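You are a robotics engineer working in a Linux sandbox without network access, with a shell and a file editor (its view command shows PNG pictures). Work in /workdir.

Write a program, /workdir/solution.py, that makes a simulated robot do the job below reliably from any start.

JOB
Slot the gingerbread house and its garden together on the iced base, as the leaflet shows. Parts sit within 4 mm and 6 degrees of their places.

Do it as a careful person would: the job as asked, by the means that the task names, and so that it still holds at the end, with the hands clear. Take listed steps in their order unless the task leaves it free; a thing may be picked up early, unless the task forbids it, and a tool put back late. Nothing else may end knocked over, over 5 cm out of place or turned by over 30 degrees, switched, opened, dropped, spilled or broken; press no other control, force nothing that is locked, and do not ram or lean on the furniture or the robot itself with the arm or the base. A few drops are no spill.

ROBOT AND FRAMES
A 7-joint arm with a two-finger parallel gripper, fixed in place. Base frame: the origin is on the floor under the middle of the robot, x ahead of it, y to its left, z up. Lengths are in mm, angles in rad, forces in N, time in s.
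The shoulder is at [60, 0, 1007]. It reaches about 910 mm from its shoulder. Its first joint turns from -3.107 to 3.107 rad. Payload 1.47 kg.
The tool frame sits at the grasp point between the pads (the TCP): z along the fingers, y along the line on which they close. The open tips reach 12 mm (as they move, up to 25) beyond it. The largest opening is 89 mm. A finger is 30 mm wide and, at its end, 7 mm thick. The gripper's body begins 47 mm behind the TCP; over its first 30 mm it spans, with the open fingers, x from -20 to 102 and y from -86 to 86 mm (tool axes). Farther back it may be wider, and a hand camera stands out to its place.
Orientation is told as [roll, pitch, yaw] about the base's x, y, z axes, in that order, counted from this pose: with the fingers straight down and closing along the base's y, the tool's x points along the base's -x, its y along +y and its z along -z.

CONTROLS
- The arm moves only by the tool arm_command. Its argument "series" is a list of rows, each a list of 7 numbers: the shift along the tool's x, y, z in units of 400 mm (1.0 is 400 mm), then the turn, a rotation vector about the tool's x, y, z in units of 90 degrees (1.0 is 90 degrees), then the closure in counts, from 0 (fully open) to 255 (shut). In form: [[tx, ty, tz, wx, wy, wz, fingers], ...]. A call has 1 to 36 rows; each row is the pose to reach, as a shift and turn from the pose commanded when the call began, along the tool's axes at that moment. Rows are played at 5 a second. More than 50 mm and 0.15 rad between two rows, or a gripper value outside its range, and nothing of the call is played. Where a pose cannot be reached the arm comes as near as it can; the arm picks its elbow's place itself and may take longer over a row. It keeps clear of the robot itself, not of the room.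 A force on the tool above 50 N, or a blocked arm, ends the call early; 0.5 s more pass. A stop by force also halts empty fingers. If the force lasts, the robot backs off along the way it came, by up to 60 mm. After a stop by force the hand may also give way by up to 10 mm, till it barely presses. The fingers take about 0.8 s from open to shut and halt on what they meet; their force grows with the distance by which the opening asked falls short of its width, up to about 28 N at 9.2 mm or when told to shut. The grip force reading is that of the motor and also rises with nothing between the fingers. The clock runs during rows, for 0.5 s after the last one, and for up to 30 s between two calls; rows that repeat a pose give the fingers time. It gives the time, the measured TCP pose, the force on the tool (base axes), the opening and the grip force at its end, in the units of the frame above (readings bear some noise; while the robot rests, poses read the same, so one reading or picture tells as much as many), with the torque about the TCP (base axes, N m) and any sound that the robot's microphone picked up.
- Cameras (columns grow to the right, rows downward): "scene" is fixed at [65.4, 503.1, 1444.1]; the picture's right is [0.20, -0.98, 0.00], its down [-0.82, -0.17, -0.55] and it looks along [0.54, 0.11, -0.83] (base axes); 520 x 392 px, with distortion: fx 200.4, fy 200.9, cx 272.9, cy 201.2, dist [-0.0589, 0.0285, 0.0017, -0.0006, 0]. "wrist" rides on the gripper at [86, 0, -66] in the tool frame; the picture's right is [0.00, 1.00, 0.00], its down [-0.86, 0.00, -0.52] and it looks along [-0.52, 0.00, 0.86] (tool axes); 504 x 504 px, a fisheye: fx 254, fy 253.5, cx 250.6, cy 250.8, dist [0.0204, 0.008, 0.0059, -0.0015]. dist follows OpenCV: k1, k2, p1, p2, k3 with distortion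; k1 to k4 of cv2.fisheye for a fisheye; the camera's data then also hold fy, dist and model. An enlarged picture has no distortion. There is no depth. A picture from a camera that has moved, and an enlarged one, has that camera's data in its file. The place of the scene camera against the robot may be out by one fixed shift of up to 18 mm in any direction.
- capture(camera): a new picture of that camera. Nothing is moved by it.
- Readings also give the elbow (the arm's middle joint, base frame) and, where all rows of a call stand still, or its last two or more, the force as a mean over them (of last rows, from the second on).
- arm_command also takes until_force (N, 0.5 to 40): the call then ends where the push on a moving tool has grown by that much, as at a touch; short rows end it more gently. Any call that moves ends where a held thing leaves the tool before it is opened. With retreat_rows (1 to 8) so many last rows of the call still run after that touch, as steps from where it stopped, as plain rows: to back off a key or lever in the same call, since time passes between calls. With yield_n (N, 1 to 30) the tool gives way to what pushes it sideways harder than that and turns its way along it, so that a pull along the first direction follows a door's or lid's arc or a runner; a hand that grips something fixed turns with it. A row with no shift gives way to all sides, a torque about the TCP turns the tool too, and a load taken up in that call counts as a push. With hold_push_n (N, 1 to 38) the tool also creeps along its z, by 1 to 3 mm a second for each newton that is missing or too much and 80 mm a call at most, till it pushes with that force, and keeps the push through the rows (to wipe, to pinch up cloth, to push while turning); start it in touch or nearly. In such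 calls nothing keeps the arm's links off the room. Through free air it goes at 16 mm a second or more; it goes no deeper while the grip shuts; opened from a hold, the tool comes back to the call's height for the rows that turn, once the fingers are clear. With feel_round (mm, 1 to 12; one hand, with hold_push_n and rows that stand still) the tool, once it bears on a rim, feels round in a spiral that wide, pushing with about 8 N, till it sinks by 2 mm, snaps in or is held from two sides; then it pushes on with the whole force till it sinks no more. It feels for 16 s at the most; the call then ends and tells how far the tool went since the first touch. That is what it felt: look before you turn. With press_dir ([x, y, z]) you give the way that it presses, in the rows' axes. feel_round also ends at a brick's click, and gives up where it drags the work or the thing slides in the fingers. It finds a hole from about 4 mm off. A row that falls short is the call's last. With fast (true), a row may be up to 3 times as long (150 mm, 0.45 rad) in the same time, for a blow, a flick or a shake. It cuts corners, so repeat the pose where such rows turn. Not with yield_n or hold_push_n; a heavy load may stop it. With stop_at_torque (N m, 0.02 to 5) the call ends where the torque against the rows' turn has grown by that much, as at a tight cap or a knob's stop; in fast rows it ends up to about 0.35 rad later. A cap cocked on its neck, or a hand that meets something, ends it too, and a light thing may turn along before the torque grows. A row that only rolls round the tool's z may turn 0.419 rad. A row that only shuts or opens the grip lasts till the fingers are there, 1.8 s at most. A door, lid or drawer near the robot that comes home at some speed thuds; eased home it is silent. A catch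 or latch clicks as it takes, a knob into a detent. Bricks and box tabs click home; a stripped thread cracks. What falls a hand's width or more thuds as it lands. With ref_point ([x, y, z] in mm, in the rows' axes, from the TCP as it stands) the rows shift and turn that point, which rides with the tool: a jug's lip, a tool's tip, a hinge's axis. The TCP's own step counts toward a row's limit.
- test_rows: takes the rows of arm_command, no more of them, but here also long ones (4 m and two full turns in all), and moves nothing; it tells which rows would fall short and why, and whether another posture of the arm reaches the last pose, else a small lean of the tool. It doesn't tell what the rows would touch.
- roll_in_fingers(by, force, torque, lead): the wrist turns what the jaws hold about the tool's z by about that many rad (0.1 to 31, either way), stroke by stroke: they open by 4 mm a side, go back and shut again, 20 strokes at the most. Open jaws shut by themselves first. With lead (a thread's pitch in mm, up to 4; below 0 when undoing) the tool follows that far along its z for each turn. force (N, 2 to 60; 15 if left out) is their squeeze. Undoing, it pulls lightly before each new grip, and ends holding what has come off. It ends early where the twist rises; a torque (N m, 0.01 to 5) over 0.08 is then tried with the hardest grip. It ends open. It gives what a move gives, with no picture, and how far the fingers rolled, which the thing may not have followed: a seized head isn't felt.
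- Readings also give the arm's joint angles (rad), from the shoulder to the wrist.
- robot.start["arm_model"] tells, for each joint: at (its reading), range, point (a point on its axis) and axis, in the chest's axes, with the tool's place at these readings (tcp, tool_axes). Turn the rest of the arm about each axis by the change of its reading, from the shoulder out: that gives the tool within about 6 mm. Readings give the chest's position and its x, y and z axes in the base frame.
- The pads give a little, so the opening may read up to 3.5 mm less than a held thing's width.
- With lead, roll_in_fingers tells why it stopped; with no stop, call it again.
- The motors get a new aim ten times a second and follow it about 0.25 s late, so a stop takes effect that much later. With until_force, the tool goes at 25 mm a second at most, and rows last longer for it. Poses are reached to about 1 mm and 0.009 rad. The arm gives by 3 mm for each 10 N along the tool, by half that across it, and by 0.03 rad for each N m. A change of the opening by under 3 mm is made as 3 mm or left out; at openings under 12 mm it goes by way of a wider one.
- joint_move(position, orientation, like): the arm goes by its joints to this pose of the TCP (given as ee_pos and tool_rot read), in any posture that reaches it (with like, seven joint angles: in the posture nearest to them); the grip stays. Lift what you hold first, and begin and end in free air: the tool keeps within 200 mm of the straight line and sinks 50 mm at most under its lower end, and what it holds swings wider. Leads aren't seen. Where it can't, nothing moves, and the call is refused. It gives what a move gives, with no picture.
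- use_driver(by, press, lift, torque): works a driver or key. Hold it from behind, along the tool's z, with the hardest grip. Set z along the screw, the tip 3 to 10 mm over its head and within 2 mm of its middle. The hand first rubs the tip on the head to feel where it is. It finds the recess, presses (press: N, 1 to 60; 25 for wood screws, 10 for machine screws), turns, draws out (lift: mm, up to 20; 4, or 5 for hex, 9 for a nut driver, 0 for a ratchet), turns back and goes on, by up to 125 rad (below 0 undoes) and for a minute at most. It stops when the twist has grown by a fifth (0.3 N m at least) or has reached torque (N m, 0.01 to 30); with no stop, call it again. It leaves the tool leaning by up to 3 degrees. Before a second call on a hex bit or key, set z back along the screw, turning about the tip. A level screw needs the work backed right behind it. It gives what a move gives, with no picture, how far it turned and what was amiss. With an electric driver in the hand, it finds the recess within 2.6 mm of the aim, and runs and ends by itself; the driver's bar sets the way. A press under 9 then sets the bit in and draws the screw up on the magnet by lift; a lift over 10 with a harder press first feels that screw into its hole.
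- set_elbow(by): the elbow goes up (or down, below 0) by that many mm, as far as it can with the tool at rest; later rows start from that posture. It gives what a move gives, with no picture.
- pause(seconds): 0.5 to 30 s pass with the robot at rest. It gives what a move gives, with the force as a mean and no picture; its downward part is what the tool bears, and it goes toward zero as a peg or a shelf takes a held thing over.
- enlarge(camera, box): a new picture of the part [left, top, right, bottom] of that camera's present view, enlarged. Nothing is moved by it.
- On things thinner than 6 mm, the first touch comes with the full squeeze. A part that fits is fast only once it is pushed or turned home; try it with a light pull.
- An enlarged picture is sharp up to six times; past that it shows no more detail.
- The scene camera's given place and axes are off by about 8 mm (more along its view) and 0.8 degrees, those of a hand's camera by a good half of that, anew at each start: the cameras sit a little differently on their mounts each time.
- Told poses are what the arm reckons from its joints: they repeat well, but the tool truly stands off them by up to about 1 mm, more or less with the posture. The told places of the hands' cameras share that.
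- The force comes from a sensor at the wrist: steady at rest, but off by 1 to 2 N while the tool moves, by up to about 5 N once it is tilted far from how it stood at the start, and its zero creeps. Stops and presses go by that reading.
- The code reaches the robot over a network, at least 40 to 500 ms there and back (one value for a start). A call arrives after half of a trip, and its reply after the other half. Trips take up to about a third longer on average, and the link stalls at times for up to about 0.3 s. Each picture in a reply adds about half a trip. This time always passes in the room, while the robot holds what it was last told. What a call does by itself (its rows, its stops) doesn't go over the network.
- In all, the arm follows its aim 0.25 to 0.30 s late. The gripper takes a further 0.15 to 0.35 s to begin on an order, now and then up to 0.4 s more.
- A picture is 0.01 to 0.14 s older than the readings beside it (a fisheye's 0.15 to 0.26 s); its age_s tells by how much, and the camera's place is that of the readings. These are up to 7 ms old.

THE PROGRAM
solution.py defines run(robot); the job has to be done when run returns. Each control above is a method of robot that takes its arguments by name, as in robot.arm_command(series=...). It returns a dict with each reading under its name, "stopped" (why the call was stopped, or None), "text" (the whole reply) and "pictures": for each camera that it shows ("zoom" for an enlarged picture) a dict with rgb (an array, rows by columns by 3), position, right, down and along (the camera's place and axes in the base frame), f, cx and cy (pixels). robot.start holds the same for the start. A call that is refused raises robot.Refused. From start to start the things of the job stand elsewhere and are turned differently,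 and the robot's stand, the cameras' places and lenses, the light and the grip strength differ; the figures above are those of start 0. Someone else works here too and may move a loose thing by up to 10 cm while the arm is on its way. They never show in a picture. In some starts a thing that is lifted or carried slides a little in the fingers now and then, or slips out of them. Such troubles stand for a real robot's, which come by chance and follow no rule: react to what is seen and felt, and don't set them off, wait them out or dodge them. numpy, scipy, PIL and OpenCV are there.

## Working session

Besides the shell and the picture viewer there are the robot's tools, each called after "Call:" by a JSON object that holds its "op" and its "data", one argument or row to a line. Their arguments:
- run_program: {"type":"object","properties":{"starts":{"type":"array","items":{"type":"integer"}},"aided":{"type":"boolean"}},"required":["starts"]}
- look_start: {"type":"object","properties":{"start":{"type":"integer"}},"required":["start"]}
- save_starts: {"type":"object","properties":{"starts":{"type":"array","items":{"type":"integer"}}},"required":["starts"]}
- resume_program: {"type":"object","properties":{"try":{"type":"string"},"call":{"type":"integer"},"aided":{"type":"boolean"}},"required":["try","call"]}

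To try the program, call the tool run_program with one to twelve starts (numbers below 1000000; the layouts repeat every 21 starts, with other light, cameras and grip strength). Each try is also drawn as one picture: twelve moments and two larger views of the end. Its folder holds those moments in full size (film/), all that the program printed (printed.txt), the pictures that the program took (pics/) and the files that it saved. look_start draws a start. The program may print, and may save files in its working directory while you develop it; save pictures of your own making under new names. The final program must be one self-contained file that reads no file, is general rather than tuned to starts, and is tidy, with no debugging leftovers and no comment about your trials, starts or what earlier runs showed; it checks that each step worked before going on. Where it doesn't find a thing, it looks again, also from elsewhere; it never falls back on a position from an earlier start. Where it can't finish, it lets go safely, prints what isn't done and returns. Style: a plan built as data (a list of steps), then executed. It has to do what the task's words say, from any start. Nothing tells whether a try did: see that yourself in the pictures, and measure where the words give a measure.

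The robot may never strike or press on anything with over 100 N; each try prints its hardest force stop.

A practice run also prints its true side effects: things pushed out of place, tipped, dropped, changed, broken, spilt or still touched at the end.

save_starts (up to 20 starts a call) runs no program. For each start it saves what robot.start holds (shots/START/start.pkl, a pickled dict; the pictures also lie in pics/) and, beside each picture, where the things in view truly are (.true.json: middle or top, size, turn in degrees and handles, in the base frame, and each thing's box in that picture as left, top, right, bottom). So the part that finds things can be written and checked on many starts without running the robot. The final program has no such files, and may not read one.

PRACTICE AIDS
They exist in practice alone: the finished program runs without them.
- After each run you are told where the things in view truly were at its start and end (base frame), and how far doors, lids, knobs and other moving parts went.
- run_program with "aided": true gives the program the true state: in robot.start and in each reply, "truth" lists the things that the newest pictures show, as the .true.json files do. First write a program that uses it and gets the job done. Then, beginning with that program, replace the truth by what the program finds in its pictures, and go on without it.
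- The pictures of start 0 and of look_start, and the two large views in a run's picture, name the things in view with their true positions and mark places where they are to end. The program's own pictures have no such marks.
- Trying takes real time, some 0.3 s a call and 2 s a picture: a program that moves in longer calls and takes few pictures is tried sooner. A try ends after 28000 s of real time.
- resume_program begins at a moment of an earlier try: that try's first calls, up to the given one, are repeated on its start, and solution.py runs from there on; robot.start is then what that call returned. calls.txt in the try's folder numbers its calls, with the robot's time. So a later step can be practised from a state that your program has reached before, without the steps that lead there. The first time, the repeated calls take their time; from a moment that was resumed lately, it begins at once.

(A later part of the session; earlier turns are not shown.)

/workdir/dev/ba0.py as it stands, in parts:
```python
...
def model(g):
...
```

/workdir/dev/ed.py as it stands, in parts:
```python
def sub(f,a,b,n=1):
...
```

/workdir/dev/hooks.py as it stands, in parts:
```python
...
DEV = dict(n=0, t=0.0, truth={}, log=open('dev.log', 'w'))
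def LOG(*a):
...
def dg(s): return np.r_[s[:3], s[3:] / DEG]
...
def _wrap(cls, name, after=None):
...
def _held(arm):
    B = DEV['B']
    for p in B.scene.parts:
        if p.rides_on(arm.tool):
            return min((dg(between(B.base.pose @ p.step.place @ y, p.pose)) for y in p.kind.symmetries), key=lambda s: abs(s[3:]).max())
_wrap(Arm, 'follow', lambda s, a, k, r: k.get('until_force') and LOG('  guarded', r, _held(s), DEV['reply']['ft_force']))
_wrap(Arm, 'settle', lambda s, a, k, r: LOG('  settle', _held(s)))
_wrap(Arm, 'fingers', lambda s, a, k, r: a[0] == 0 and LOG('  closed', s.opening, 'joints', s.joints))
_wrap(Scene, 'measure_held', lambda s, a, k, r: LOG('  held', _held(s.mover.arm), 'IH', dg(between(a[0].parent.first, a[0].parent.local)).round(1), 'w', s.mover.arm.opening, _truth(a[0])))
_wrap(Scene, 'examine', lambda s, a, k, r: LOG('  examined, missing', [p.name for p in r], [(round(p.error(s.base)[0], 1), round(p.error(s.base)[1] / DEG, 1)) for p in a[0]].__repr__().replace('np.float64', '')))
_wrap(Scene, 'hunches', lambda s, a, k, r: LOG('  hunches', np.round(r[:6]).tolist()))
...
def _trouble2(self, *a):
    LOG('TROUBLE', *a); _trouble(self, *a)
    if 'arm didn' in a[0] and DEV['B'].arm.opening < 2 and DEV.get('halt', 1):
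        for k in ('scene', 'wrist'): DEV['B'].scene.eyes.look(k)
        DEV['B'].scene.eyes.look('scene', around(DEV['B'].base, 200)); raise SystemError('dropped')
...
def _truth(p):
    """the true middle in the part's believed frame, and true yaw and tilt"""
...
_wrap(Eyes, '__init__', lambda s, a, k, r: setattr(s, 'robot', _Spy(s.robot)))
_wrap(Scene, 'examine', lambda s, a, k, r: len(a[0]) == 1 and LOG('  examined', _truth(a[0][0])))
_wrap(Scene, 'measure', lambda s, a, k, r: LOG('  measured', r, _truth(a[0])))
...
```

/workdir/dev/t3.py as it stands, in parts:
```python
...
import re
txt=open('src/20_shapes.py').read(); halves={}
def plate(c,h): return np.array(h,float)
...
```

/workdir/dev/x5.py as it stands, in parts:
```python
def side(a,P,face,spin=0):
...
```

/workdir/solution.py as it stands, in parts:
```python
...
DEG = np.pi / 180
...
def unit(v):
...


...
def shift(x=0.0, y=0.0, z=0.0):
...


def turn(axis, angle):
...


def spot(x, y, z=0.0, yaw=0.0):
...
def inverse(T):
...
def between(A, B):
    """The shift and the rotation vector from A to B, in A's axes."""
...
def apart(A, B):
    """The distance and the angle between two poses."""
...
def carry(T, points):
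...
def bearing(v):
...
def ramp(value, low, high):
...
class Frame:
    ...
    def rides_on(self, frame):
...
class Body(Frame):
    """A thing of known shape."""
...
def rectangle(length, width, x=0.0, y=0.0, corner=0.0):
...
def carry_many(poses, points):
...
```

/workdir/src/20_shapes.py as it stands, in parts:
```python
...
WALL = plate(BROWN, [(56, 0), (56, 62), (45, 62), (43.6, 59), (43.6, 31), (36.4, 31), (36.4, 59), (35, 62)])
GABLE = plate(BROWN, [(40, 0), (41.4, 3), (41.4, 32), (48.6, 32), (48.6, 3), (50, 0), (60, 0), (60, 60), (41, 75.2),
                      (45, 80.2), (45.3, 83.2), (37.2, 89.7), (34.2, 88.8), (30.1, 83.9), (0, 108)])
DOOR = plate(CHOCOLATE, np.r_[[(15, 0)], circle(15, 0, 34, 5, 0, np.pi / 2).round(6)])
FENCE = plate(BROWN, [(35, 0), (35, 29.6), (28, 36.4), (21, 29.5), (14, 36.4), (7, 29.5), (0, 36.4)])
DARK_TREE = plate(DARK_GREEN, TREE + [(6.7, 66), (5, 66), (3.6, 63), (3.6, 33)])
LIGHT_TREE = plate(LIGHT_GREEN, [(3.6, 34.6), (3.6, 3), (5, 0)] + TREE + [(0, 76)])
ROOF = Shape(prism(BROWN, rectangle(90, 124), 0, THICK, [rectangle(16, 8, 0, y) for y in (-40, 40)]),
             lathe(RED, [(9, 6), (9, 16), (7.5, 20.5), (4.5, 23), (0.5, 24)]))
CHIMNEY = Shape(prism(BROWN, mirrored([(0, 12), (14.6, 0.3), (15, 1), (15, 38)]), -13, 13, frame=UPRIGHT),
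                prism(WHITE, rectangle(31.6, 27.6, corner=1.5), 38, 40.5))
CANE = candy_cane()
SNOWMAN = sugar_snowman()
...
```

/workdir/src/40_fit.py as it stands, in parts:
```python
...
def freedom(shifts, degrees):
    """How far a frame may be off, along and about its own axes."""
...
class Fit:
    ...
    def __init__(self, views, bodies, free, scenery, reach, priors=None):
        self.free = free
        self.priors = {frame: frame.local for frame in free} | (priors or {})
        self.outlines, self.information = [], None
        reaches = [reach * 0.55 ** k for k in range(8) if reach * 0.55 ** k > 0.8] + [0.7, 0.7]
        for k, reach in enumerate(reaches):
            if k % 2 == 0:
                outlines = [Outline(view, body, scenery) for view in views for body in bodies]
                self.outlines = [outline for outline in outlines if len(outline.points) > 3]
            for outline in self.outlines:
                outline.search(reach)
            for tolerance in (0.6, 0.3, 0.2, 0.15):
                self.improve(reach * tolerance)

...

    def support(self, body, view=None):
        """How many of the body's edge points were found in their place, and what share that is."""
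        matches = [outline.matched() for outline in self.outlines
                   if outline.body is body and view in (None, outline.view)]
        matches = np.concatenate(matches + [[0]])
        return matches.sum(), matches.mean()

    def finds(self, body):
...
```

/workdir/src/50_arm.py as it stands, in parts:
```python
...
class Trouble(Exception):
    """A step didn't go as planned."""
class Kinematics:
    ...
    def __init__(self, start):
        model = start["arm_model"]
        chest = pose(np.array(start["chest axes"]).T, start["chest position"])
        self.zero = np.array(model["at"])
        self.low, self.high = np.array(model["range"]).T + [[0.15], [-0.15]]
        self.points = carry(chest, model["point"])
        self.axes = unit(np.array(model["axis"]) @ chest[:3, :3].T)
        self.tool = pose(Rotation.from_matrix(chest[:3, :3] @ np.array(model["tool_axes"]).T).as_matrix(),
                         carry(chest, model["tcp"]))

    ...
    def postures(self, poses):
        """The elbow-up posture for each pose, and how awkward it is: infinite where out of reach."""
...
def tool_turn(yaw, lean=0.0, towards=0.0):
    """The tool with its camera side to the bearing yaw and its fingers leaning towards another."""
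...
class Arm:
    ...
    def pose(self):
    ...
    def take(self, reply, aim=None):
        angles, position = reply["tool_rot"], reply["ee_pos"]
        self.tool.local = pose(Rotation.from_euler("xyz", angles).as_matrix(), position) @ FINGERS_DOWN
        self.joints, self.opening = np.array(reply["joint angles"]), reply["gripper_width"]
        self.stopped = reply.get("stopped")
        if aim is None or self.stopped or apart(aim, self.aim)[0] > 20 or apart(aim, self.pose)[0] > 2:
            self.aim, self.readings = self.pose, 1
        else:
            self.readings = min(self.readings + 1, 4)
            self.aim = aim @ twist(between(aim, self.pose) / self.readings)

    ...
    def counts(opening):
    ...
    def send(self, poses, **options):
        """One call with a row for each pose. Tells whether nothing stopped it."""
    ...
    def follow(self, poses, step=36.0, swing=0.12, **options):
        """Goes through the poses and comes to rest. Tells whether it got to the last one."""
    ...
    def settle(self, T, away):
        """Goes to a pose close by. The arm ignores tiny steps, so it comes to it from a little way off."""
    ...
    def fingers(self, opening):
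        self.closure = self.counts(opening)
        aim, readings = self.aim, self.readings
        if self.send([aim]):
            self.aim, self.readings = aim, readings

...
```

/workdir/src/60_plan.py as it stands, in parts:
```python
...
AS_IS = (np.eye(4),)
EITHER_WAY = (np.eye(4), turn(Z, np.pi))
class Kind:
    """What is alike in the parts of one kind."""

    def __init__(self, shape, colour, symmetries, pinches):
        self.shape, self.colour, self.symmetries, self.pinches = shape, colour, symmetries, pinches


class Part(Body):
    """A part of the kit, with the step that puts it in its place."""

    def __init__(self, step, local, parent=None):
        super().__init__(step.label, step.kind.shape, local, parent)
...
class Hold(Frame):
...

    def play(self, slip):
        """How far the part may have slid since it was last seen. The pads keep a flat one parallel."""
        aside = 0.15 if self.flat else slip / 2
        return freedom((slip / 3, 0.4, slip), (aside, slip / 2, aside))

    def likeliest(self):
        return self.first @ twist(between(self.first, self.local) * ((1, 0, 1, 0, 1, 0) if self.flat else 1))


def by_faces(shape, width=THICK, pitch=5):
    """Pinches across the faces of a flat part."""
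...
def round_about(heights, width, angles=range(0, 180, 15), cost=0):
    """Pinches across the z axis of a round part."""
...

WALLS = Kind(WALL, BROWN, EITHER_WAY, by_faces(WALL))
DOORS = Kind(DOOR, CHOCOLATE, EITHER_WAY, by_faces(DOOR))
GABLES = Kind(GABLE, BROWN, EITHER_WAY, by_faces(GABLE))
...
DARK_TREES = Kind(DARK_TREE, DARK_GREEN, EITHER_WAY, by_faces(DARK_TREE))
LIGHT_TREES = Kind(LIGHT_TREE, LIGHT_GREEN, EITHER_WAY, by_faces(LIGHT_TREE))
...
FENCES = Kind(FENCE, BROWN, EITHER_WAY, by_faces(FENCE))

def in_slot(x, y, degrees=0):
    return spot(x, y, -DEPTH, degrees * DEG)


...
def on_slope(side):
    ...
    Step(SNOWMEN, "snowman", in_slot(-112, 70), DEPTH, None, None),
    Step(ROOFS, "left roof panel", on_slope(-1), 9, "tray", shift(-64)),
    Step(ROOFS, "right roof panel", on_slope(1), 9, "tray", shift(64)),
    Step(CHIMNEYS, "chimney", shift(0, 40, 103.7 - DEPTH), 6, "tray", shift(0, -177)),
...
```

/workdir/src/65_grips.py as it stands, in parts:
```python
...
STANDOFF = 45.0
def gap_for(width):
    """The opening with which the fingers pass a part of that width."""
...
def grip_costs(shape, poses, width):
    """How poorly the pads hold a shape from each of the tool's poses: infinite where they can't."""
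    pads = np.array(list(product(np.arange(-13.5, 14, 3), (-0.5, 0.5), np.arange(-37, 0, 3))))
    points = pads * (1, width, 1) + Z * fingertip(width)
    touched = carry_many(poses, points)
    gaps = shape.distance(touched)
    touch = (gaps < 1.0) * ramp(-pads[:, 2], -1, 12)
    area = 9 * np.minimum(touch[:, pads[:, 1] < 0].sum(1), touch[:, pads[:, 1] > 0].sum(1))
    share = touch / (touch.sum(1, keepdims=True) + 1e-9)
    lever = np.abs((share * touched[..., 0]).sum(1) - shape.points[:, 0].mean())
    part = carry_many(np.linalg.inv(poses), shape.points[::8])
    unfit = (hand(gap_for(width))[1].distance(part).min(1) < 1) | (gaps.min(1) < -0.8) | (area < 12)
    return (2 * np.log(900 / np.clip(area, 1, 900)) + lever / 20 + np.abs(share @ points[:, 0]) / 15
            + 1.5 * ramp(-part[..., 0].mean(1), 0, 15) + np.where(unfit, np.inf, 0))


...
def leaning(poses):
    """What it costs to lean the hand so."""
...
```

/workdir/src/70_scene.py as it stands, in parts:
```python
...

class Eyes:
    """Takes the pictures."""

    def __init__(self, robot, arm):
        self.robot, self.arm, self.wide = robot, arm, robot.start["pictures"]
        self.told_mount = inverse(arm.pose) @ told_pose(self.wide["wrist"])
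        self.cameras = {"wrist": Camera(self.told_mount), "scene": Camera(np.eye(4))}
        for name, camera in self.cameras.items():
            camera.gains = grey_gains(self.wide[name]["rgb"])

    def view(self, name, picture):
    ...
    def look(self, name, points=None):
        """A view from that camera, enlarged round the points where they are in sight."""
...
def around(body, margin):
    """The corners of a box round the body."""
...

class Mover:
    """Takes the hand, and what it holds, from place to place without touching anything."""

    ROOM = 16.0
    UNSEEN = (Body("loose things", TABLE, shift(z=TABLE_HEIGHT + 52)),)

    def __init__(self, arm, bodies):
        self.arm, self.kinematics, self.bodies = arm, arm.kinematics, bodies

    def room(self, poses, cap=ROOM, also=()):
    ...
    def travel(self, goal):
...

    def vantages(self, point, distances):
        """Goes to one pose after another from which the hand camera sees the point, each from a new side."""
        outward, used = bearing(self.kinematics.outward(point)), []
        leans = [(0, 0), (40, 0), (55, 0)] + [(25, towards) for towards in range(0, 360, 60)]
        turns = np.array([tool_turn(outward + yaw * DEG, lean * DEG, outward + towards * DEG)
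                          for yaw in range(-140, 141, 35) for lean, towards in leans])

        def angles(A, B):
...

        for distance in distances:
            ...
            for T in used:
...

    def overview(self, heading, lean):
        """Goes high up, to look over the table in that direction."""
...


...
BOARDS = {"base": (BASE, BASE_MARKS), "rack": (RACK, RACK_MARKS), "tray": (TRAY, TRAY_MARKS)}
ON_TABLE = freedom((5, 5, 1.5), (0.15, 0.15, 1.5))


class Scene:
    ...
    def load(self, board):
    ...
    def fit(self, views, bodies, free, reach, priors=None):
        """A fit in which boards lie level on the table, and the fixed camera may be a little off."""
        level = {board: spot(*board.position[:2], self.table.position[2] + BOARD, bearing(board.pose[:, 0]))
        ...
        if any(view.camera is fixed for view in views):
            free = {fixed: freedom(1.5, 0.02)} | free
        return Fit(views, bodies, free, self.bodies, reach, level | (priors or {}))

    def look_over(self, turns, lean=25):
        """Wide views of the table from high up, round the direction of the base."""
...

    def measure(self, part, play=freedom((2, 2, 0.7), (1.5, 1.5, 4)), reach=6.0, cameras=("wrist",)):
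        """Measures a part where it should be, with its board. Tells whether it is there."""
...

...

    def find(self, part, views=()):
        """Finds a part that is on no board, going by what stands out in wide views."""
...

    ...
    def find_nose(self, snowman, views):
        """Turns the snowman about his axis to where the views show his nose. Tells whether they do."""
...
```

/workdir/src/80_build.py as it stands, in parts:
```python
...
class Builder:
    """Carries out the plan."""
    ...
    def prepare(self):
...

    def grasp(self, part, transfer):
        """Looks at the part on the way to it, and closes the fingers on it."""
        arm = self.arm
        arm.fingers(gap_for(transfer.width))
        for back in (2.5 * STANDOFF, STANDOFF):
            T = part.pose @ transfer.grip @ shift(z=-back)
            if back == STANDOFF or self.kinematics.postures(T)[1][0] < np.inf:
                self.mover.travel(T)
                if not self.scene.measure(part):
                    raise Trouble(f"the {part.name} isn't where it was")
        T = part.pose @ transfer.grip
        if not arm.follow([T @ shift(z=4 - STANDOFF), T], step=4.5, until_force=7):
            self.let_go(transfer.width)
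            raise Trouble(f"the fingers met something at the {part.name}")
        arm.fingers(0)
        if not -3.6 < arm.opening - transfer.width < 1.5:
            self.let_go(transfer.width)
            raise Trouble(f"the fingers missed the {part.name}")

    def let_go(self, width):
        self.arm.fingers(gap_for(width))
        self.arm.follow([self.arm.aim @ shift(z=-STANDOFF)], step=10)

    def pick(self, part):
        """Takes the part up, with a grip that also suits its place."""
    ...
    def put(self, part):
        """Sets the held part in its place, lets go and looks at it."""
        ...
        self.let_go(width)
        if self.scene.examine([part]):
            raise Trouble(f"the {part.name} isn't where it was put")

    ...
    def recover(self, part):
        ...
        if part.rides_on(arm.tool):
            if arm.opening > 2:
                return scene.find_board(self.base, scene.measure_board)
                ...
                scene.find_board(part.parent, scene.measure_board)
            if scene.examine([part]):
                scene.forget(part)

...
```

```bash
cd /workdir; cat dev/ed.py; python3 - <<'E'
exec(open('dev/ed.py').read())
sub('src/20_shapes.py','''(60, 60), (41, 75.2),
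                      (45, 80.2), (45.3, 83.2), (37.2, 89.7), (34.2, 88.8), (30.1, 83.9), (0, 108)])''','''(60, 60), (40.7, 75.5),
                      (45, 80.9), (45.8, 84.2), (38, 90.5), (34.9, 89), (30.5, 83.6), (0, 108)])''')
sub('src/20_shapes.py','rectangle(16, 8, 0, y)','rectangle(16, 8.4, 0, y)')
sub('src/20_shapes.py','rectangle(31.6, 27.6, corner=1.5)','rectangle(31.2, 27.2, corner=1.5)')
sub('src/50_arm.py','''        self.low, self.high = np.array(model["range"]).T + [[0.15], [-0.15]]
''','''        self.low, self.high = np.array(model["range"]).T + [[0.15], [-0.15]]
        self.low[0], self.high[0] = -2.3, 2.3
''')
sub('src/50_arm.py','''        self.stopped = reply.get("stopped")
''','''        self.stopped, self.holds = reply.get("stopped"), reply["grip_force"] > 1 and self.opening > 3
''')
sub('src/50_arm.py','''        self.closure = self.counts(opening)
        aim, readings = self.aim, self.readings
        if self.send([aim]):''','''        self.closure = self.counts(opening)
        aim, readings = self.aim, self.readings
        if self.send([aim]):''')
sub('src/60_plan.py','''    """What is alike in the parts of one kind."""

    def __init__(self, shape, colour, symmetries, pinches):
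        self.shape, self.colour, self.symmetries, self.pinches = shape, colour, symmetries, pinches
''','''    """What is alike in the parts of one kind.

    The squeeze is by how much the fingers are told to close beyond the part's width: little, as
    gingerbread dents. The wobble is by how many degrees a part at rest may be turned about its axes.
    """

    def __init__(self, shape, symmetries, pinches, squeeze=4.6, wobble=(4, 0.05, 2)):
        self.shape, self.symmetries, self.pinches, self.squeeze = shape, symmetries, pinches, squeeze
        self.play = freedom((2, 2, 0.05), wobble)
''')
a=open('src/60_plan.py').read()
i=a.index('WALLS = Kind'); j=a.index('\n\ndef in_slot')
a=a[:i]+'''WALLS, DOORS, GABLES, DARK_TREES, LIGHT_TREES, FENCES = (
    Kind(shape, EITHER_WAY, by_faces(shape)) for shape in (WALL, DOOR, GABLE, DARK_TREE, LIGHT_TREE, FENCE))
SNOWMEN = Kind(SNOWMAN, AS_IS, round_about([38], 22.6, range(-30, 31, 15)) + round_about([16.5], 30), 4, (0.3, 0.3, 0.3))
ROOFS = Kind(ROOF, EITHER_WAY, round_about([13], 18, [0]), 2.4, (0.05, 0.05, 4))
CHIMNEYS = Kind(CHIMNEY, EITHER_WAY, round_about([30], 31.2, [0]) + round_about([30], 27.2, [90]), 3, (0.05, 0.05, 4))
CANES = Kind(CANE, AS_IS, by_faces(CANE, 8), 4, (3, 3, 10))
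'''+a[j:]
i=a.index('    def play(self, slip)'); j=a.index('    def likeliest')
a=a[:i]+'''    def play(self, slid):
        """How far the part may be off, if it has slid or if it hasn't. The pads keep a flat one parallel."""
        aside = 0.15 if self.flat else 2
        return freedom((1.5, 0.4, 4 if slid else 0.02), (aside, 2 if slid or not self.flat else 0.02, aside))

'''+a[j:]
a=a.replace('"tray", shift(-64)','"tray", shift(-64)').replace('on_slope(-1), 9,','on_slope(-1), 10,').replace('on_slope(1), 9,','on_slope(1), 10,')
open('src/60_plan.py','w').write(a)
sub('src/65_grips.py','gaps.min(1) < -0.8','gaps.min(1) < -0.6')

a=open('src/70_scene.py').read()
i=a.index('    def vantages('); j=a.index('    def overview(')
a=a[:i]+'''    def vantages(self, point, distances, part=None):
        """Goes to one pose after another from which the hand camera sees the point, each from a new side.

        Where a part is given, views of its side that nothing hides are preferred.
        """
        outward, used = bearing(self.kinematics.outward(point)), []
        leans = [(0, 0), (40, 0), (55, 0)] + [(25, towards) for towards in range(0, 360, 60)]
        turns = np.array([tool_turn(outward + yaw * DEG, lean * DEG, outward + towards * DEG)
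                          for yaw in range(-140, 141, 35) for lean, towards in leans])
        sights = unit([(-0.2, 0, 1)] + [(-0.3, side, 1) for side in (-0.8, 0.8) if part])

        def angles(A, B):
            return np.arccos(np.clip((np.einsum("kij,ij->k", A[:, :3, :3], B[:3, :3]) - 1) / 2, -1, 1))

        for distance in distances:
            poses = np.concatenate([shift(*point) @ turns @ shift(*-(LENS + distance * sight)) for sight in sights])
            lenses = carry_many(poses, LENS[None])[:, 0]
            costs = self.kinematics.postures(poses)[1] + 0.5 * leaning(poses) + 0.5 * angles(poses, self.arm.pose)
            for T in used:
                alike = unit(lenses - point) @ unit(carry(T, LENS) - point)
                costs += 2 * ramp(-angles(poses, T), -1.6, 0) + 3 * ramp(alike, 0.8, 1)
            if part:
                costs += 10 * (1 - side_in_sight(part, lenses, self.bodies))
            hopeful = np.argsort(costs)[:min(60, np.isfinite(costs).sum())]
            for k in hopeful[self.room(poses[hopeful], 30) >= 30][:6]:
                try:
                    self.travel(poses[k])
                except Trouble:
                    continue
                used.append(poses[k])
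                yield
                break

'''+a[j:]
a=a.replace('''class Mover:
''','''def side_in_sight(part, lenses, bodies):
    """How well the part is seen from the side, from each of these places: from 0 to 1."""
    points = carry(part.pose, part.shape.points[np.linspace(0, len(part.shape.points) - 1, 16).astype(int)])
    rays = unit(lenses[:, None] - points)
    steps, hidden = points[:, None] + np.arange(8, 130, 8)[:, None] * rays[:, :, None], False
    for body in bodies:
        if body is not part:
            hidden |= body.shape.distance(carry(inverse(body.pose), steps), 1.5).min(2) < 1.5
    sizes = np.roll(part.shape.high - part.shape.low, 1) * np.roll(part.shape.high - part.shape.low, 2)
    area = np.abs(rays.mean(1) @ part.pose[:3, :3]) @ sizes / sizes.max()
    return (1 - hidden.mean(1)) * ramp(area, 0, 0.7) * ramp(np.linalg.norm(rays.mean(1)[:, :2], axis=1), 0, 0.6)


class Mover:
''').replace('''class Eyes:
''','''LENS = np.array([86.0, 0, -66])


class Eyes:
''')
a=a.replace('''ON_TABLE = freedom((5, 5, 1.5), (0.15, 0.15, 1.5))
''','''ON_TABLE = freedom((5, 5, 0.03), (0.03, 0.03, 1.5))
UNDER_HAND = freedom((5, 5, 1.0), (0.15, 0.15, 1.5))
''')
a=a.replace('''        """A fit in which boards lie level on the table, and the fixed camera may be a little off."""''','''        """A fit in which boards lie level on the table, and the cameras may be a little off their told places."""''')
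a=a.replace('''            free = {fixed: freedom(1.5, 0.02)} | free
''','''            free = {fixed: freedom(1.5, 0.02)} | free
        elif level and len(views) > 1:
            free = free | {view.carrier: freedom(0.5, 0.12) for view in views}
''')
i=a.index('    def measure(self'); j=a.index('    def find(self')
a=a[:i]+'''    def measure(self, part, reach):
        """Measures a part at rest where it should be, with its board. Tells whether it is there."""
        board = part.parent
        free = {part: part.kind.play} | ({board: ON_TABLE} if board else {})
        fit = self.fit([self.eyes.look("wrist", around(part, 30))], self.load(board) if board else [part], free, reach)
        if not fit.finds(part):
            fit.undo()
            return False
        return True

    def measure_held(self, part, least_slip=None):
        """Measures how the part lies in the fingers and how the base lies under it. Tells whether the base is there.

        The hand camera tells poorly whether the part has slid. With least_slip the fixed camera is
        asked too, and a slip of more than that is believed.
        """
        goal, hold = Body("", part.shape, self.base.pose @ part.step.place), part.parent
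        near = [body for body in self.load(self.base)[1:] if np.linalg.norm(body.position - goal.position) < 110]
        views = [self.eyes.look("wrist", np.r_[around(part, 8), around(goal, 20)])]
        bodies, free = [self.base, part] + near, {self.base: UNDER_HAND} | {body: freedom(0.5, 0.3) for body in near}
        if least_slip:
            before, both = hold.local, views + [self.eyes.look("scene", around(goal, 70))]
            self.fit(both, bodies, {hold: hold.play(True)} | free, 8, {hold: hold.likeliest()})
            slip = between(before, hold.local)
            if max(abs(slip[2]), abs(slip[4]) * 90) < least_slip:
                hold.local = before
        fit = self.fit(views, bodies, {hold: hold.play(False)} | free, 4, {hold: hold.likeliest()})
        return any(fit.finds(body) for body in [self.base] + near)

    def examine(self, part, from_here=False):
        """Measures a part from two sides. Tells whether it is where it should be."""
        points, board = around(part, 30), part.parent
        views = [self.eyes.look("wrist", points)] if from_here else []
        views += [self.eyes.look("wrist", points)
                  for _ in self.mover.vantages(points.mean(0), [190] * (2 - len(views)), part)]
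        free = {part: freedom(2, 4)} | ({board: UNDER_HAND} if board else {})
        fit = self.fit(views, self.load(board) if board else [part], free, 7)
        if not fit.finds(part):
            fit.undo()
            return False
        if part.kind is SNOWMEN:
            self.find_nose(part, views)
        return True

'''+a[j:]
open('src/70_scene.py','w').write(a)
sub('src/40_fit.py','''        self.free = free
        self.priors = {frame: frame.local for frame in free} | (priors or {})
''','''        self.free, self.before = free, {frame: frame.local for frame in free}
        self.priors = self.before | (priors or {})
''')
sub('src/40_fit.py','''    def support(self, body, view=None):''','''    def undo(self):
        for frame, local in self.before.items():
            frame.local = local

    def support(self, body, view=None):''')

a=open('src/80_build.py').read()
i=a.index('    def grasp('); j=a.index('    def let_go')
a=a[:i]+'''    def grasp(self, part, transfer):
        """Looks at the part on the way to it, and closes the fingers on it. One that leans in its slot is set upright."""
        arm = self.arm
        arm.fingers(gap_for(transfer.width))
        for back, reach in ((2.5 * STANDOFF, 10), (STANDOFF, 6)):
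            T = part.pose @ transfer.grip @ shift(z=-back)
            if back == STANDOFF or self.kinematics.postures(T)[1][0] < np.inf:
                self.mover.travel(T)
                if not self.scene.measure(part, reach):
                    raise Trouble(f"the {part.name} isn't where it was")
        way = [part.pose @ transfer.grip @ shift(z=4 - STANDOFF), part.pose @ transfer.grip]
        lean = np.arcsin(part.pose[2, 1])
        if transfer.width < 10 and abs(lean) < 15 * DEG:
            part.local = part.local @ turn(X, -lean)
        if not arm.follow(way + [part.pose @ transfer.grip], step=4.5, until_force=4.5):
            self.let_go(transfer.width)
            raise Trouble(f"the fingers met something at the {part.name}")
        arm.fingers(transfer.width - part.kind.squeeze)
        if not arm.holds or abs(arm.opening - transfer.width) > 2.5:
            self.let_go(transfer.width)
            raise Trouble(f"the fingers missed the {part.name}")

'''+a[j:]
a=a.replace("if self.scene.examine([part]):\n            raise","if not self.scene.examine(part, True):\n            raise").replace("if scene.examine([part]):","if not scene.examine(part):")
a=a.replace("if arm.opening > 2:","if arm.holds:")
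open('src/80_build.py','w').write(a)

a=open('dev/hooks.py').read()
a=a.replace("""_wrap(Arm, 'fingers', lambda s, a, k, r: a[0] == 0 and LOG('  closed', s.opening, 'joints', s.joints))""","""_wrap(Arm, 'fingers', lambda s, a, k, r: s.holds and LOG('  closed', s.opening, DEV['reply']['grip_force'], 'joints', s.joints))""")
i=a.index("_wrap(Scene, 'examine', lambda s, a, k, r: LOG('  examined, missing'"); j=a.index("\n",i)
a=a[:i]+"def _off(B, p): return min((dg(between(B.pose @ p.step.place @ y, p.pose)) for y in p.kind.symmetries), key=lambda s: abs(s[3:]).max()).round(1)"+a[j:]
a=a.replace("""lambda s, a, k, r: len(a[0]) == 1 and LOG('  examined', _truth(a[0][0])))""","""lambda s, a, k, r: LOG('  examined', r, _off(s.base, a[0]), _truth(a[0])))""")
a=a.replace("DEV['B'].arm.opening < 2 and","not DEV['B'].arm.holds and any(p.rides_on(DEV['B'].arm.tool) for p in DEV['B'].scene.parts) and")
a=a.replace("key=lambda s: abs(s[3:]).max())\n_wrap(Arm, 'follow'","key=lambda s: abs(s[3:]).max()).round(1)\n_wrap(Arm, 'follow'")
open('dev/hooks.py','w').write(a)
E
cat > dev/x12.py <<'E'

def _exp(self):
    self.prepare(); arm = self.arm; sc = self.scene
    def true_z(part):
        sc.eyes.look('wrist', around(part, 10)); return _truth(part)
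    for name in ('left side wall', 'door'):
        part = next(p for p in sc.parts if p.name == name)
        self.pick(part); place = self.place
        def over(height, x=0.0, y=0.0, yaw=0.0): return self.base.pose @ place @ spot(x, y, height, yaw * DEG) @ inverse(part.pose) @ arm.pose
        def height(): return between(self.base.pose @ place, part.pose)[2]
        def down(): return (arm.aim[:3, :3].T @ -Z).tolist()
        def lower(x=0, y=0, yaw=0): return arm.follow([over(height() - 1, x, y, yaw), over(-2, x, y, yaw)], step=1.0, until_force=3)
        def here(): return between(self.base.pose @ place, part.pose)
        self.mover.travel(over(26)); sc.measure_held(part, 4)
        for method, dx, dy, yaw in [('plain', 0, 0, 0), ('feel', 2.2, 0, 0), ('shuffle', 2.2, 0, 0), ('feel', 0, 1.6, 0), ('scrub', 0, 1.6, 0), ('feel', -2, -1.5, 0), ('scrub', -2, -1.5, 0), ('shuffle', -2.2, 0, 0), ('feel', 0, 0, 1.0), ('scrub', 0, 0, 1.0)]:
            LOG('TRIAL', name, method, dx, dy, yaw)
            arm.follow([over(13)], step=3); sc.measure_held(part)
            for _ in range(2):
                if apart(arm.pose, over(13, dx, dy, yaw))[1] > 0.2 * DEG or abs(dx) + abs(dy): arm.settle(over(13, dx, dy, yaw), Z)
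            lower(dx, dy, yaw); LOG('  RESULT lower', _held(arm), true_z(part))
            t0 = DEV['t']; A = arm.aim; R = (self.base.pose @ place)[:3, :3]
            if method == 'feel':
                arm.send([A] * 3, hold_push_n=4, feel_round=3.5, press_dir=down())
            elif method in ('shuffle', 'scrub'):
                pts = [(0, 0), (1, 0), (2, 0), (2.8, 0), (2.8, 0), (2, 0), (1, 0), (0, 0), (-1, 0), (-2, 0), (-2.8, 0), (-2.8, 0), (-2, 0), (-1, 0), (0, 0), (0, 0)]
                if method == 'scrub': pts = [(2.8 * np.sin(k * np.pi / 4), 1.8 * np.sin(k * np.pi / 16)) for k in range(33)]
                arm.send([shift(*R @ (x, y, 0)) @ A for x, y in pts], hold_push_n=3, press_dir=down())
            if method != 'plain':
                r = DEV['reply']; LOG('  RESULT', method, '%.1fs' % (DEV['t'] - t0), _held(arm), r['ft_force'], true_z(part), r['stopped'], '|', [l[:200] for l in r['text'].split('\n') if 'felt' in l or 'went' in l or 'push' in l])
            if height() > 6:
                arm.follow([over(13)], step=2); sc.measure_held(part, 2); arm.settle(over(13), Z); lower()
                if height() > 2: arm.send([arm.aim] * 3, hold_push_n=4, feel_round=3.5, press_dir=down())
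                LOG('  again', _held(arm), true_z(part))
                if height() > 6: return
            part.put(self.base.pose @ place, self.base); self.let_go(6); sc.examine(part, True)
            self.pick(part); place = self.place
        arm.follow([over(13)], step=3); sc.measure_held(part); arm.settle(over(13), Z); lower()
        if height() > 6: return
        part.put(self.base.pose @ place, self.base); self.let_go(6)
Builder.build = _exp
E
./build.sh dev/_state.py dev/hooks.py dev/x12.py && python3 -m py_compile solution.py; python3 -m pyflakes solution.py 2>/dev/null | head
```

```text
def sub(f,a,b,n=1):
    f='/workdir/src/'+f; s=open(f).read(); assert s.count(a)>=1,(f,a); assert n!=1 or s.count(a)==1,(f,a,s.count(a)); open(f,'w').write(s.replace(a,b))Traceback (most recent call last):
  File "<stdin>", line 2, in <module>
  File "<string>", line 2, in sub
FileNotFoundError: [Errno 2] No such file or directory: '/workdir/src/src/20_shapes.py'
```

Call:
{"op": "resume_program", "data": {
  "try": "016_start2",
  "call": 44,
  "aided": true
}}

```text
start 2: the program ran to its end; ended at 124 s after 11 calls; force stops 0; side effects: gh wall1 is still touched; picture: runs/018_start2/film.png
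truly, at the start (base frame, mm): iced house base middle [410.0, 432.0, 750.0], turned 137.0 degrees; gingerbread side wall middle [157.0, 773.0, 780.0], turned -48.0 degrees; gingerbread gable middle [202.0, 814.0, 803.0], turned -48.0 degrees; dark tree half middle [90.0, 758.0, 782.0], turned -48.0 degrees; light tree half middle [180.0, 659.0, 787.0], turned -48.0 degrees; gingerbread fence middle [68.0, 693.0, 767.0], turned -48.0 degrees; gingerbread roof panel middle [605.0, 274.0, 772.0], turned -45.0 degrees; candy cane middle [510.0, 209.0, 782.0], turned -45.0 degrees; gingerbread side wall middle [246.0, 675.0, 780.0], turned -48.0 degrees; gingerbread gable middle [290.0, 716.0, 803.0], turned -48.0 degrees; dark tree half middle [134.0, 709.0, 782.0], turned -48.0 degrees; light tree half middle [224.0, 610.0, 787.0], turned -48.0 degrees; gingerbread fence middle [157.0, 595.0, 767.0], turned -48.0 degrees; gingerbread roof panel middle [696.0, 184.0, 772.0], turned -45.0 degrees; candy cane middle [552.0, 167.0, 782.0], turned -45.0 degrees; chocolate door middle [72.0, 607.0, 773.0], turned -48.0 degrees
truly, at the end (base frame, mm): iced house base middle [410.0, 432.0, 750.0], turned 137.0 degrees; gingerbread side wall middle [154.0, 741.0, 780.0], turned -58.0 degrees; gingerbread gable middle [204.0, 774.0, 803.0], turned -58.0 degrees; dark tree half middle [85.0, 738.0, 782.0], turned -58.0 degrees; light tree half middle [156.0, 625.0, 787.0], turned -58.0 degrees; gingerbread fence middle [52.0, 677.0, 767.0], turned -58.0 degrees; gingerbread roof panel middle [605.0, 274.0, 772.0], turned -45.0 degrees; candy cane middle [510.0, 209.0, 782.0], turned -45.0 degrees; gingerbread side wall middle [418.0, 374.0, 810.0], turned 47.0 degrees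; gingerbread gable middle [269.0, 659.0, 803.0], turned -58.0 degrees; dark tree half middle [120.0, 682.0, 782.0], turned -58.0 degrees; light tree half middle [192.0, 569.0, 787.0], turned -57.0 degrees; gingerbread fence middle [123.0, 565.0, 767.0], turned -60.0 degrees; gingerbread roof panel middle [696.0, 184.0, 772.0], turned -45.0 degrees; candy cane middle [552.0, 167.0, 782.0], turned -45.0 degrees; chocolate door middle [41.0, 592.0, 773.0], turned -58.0 degrees
EXC TypeError("Scene.measure_held() missing 2 required positional arguments: 'reach' and 'cameras'")
```

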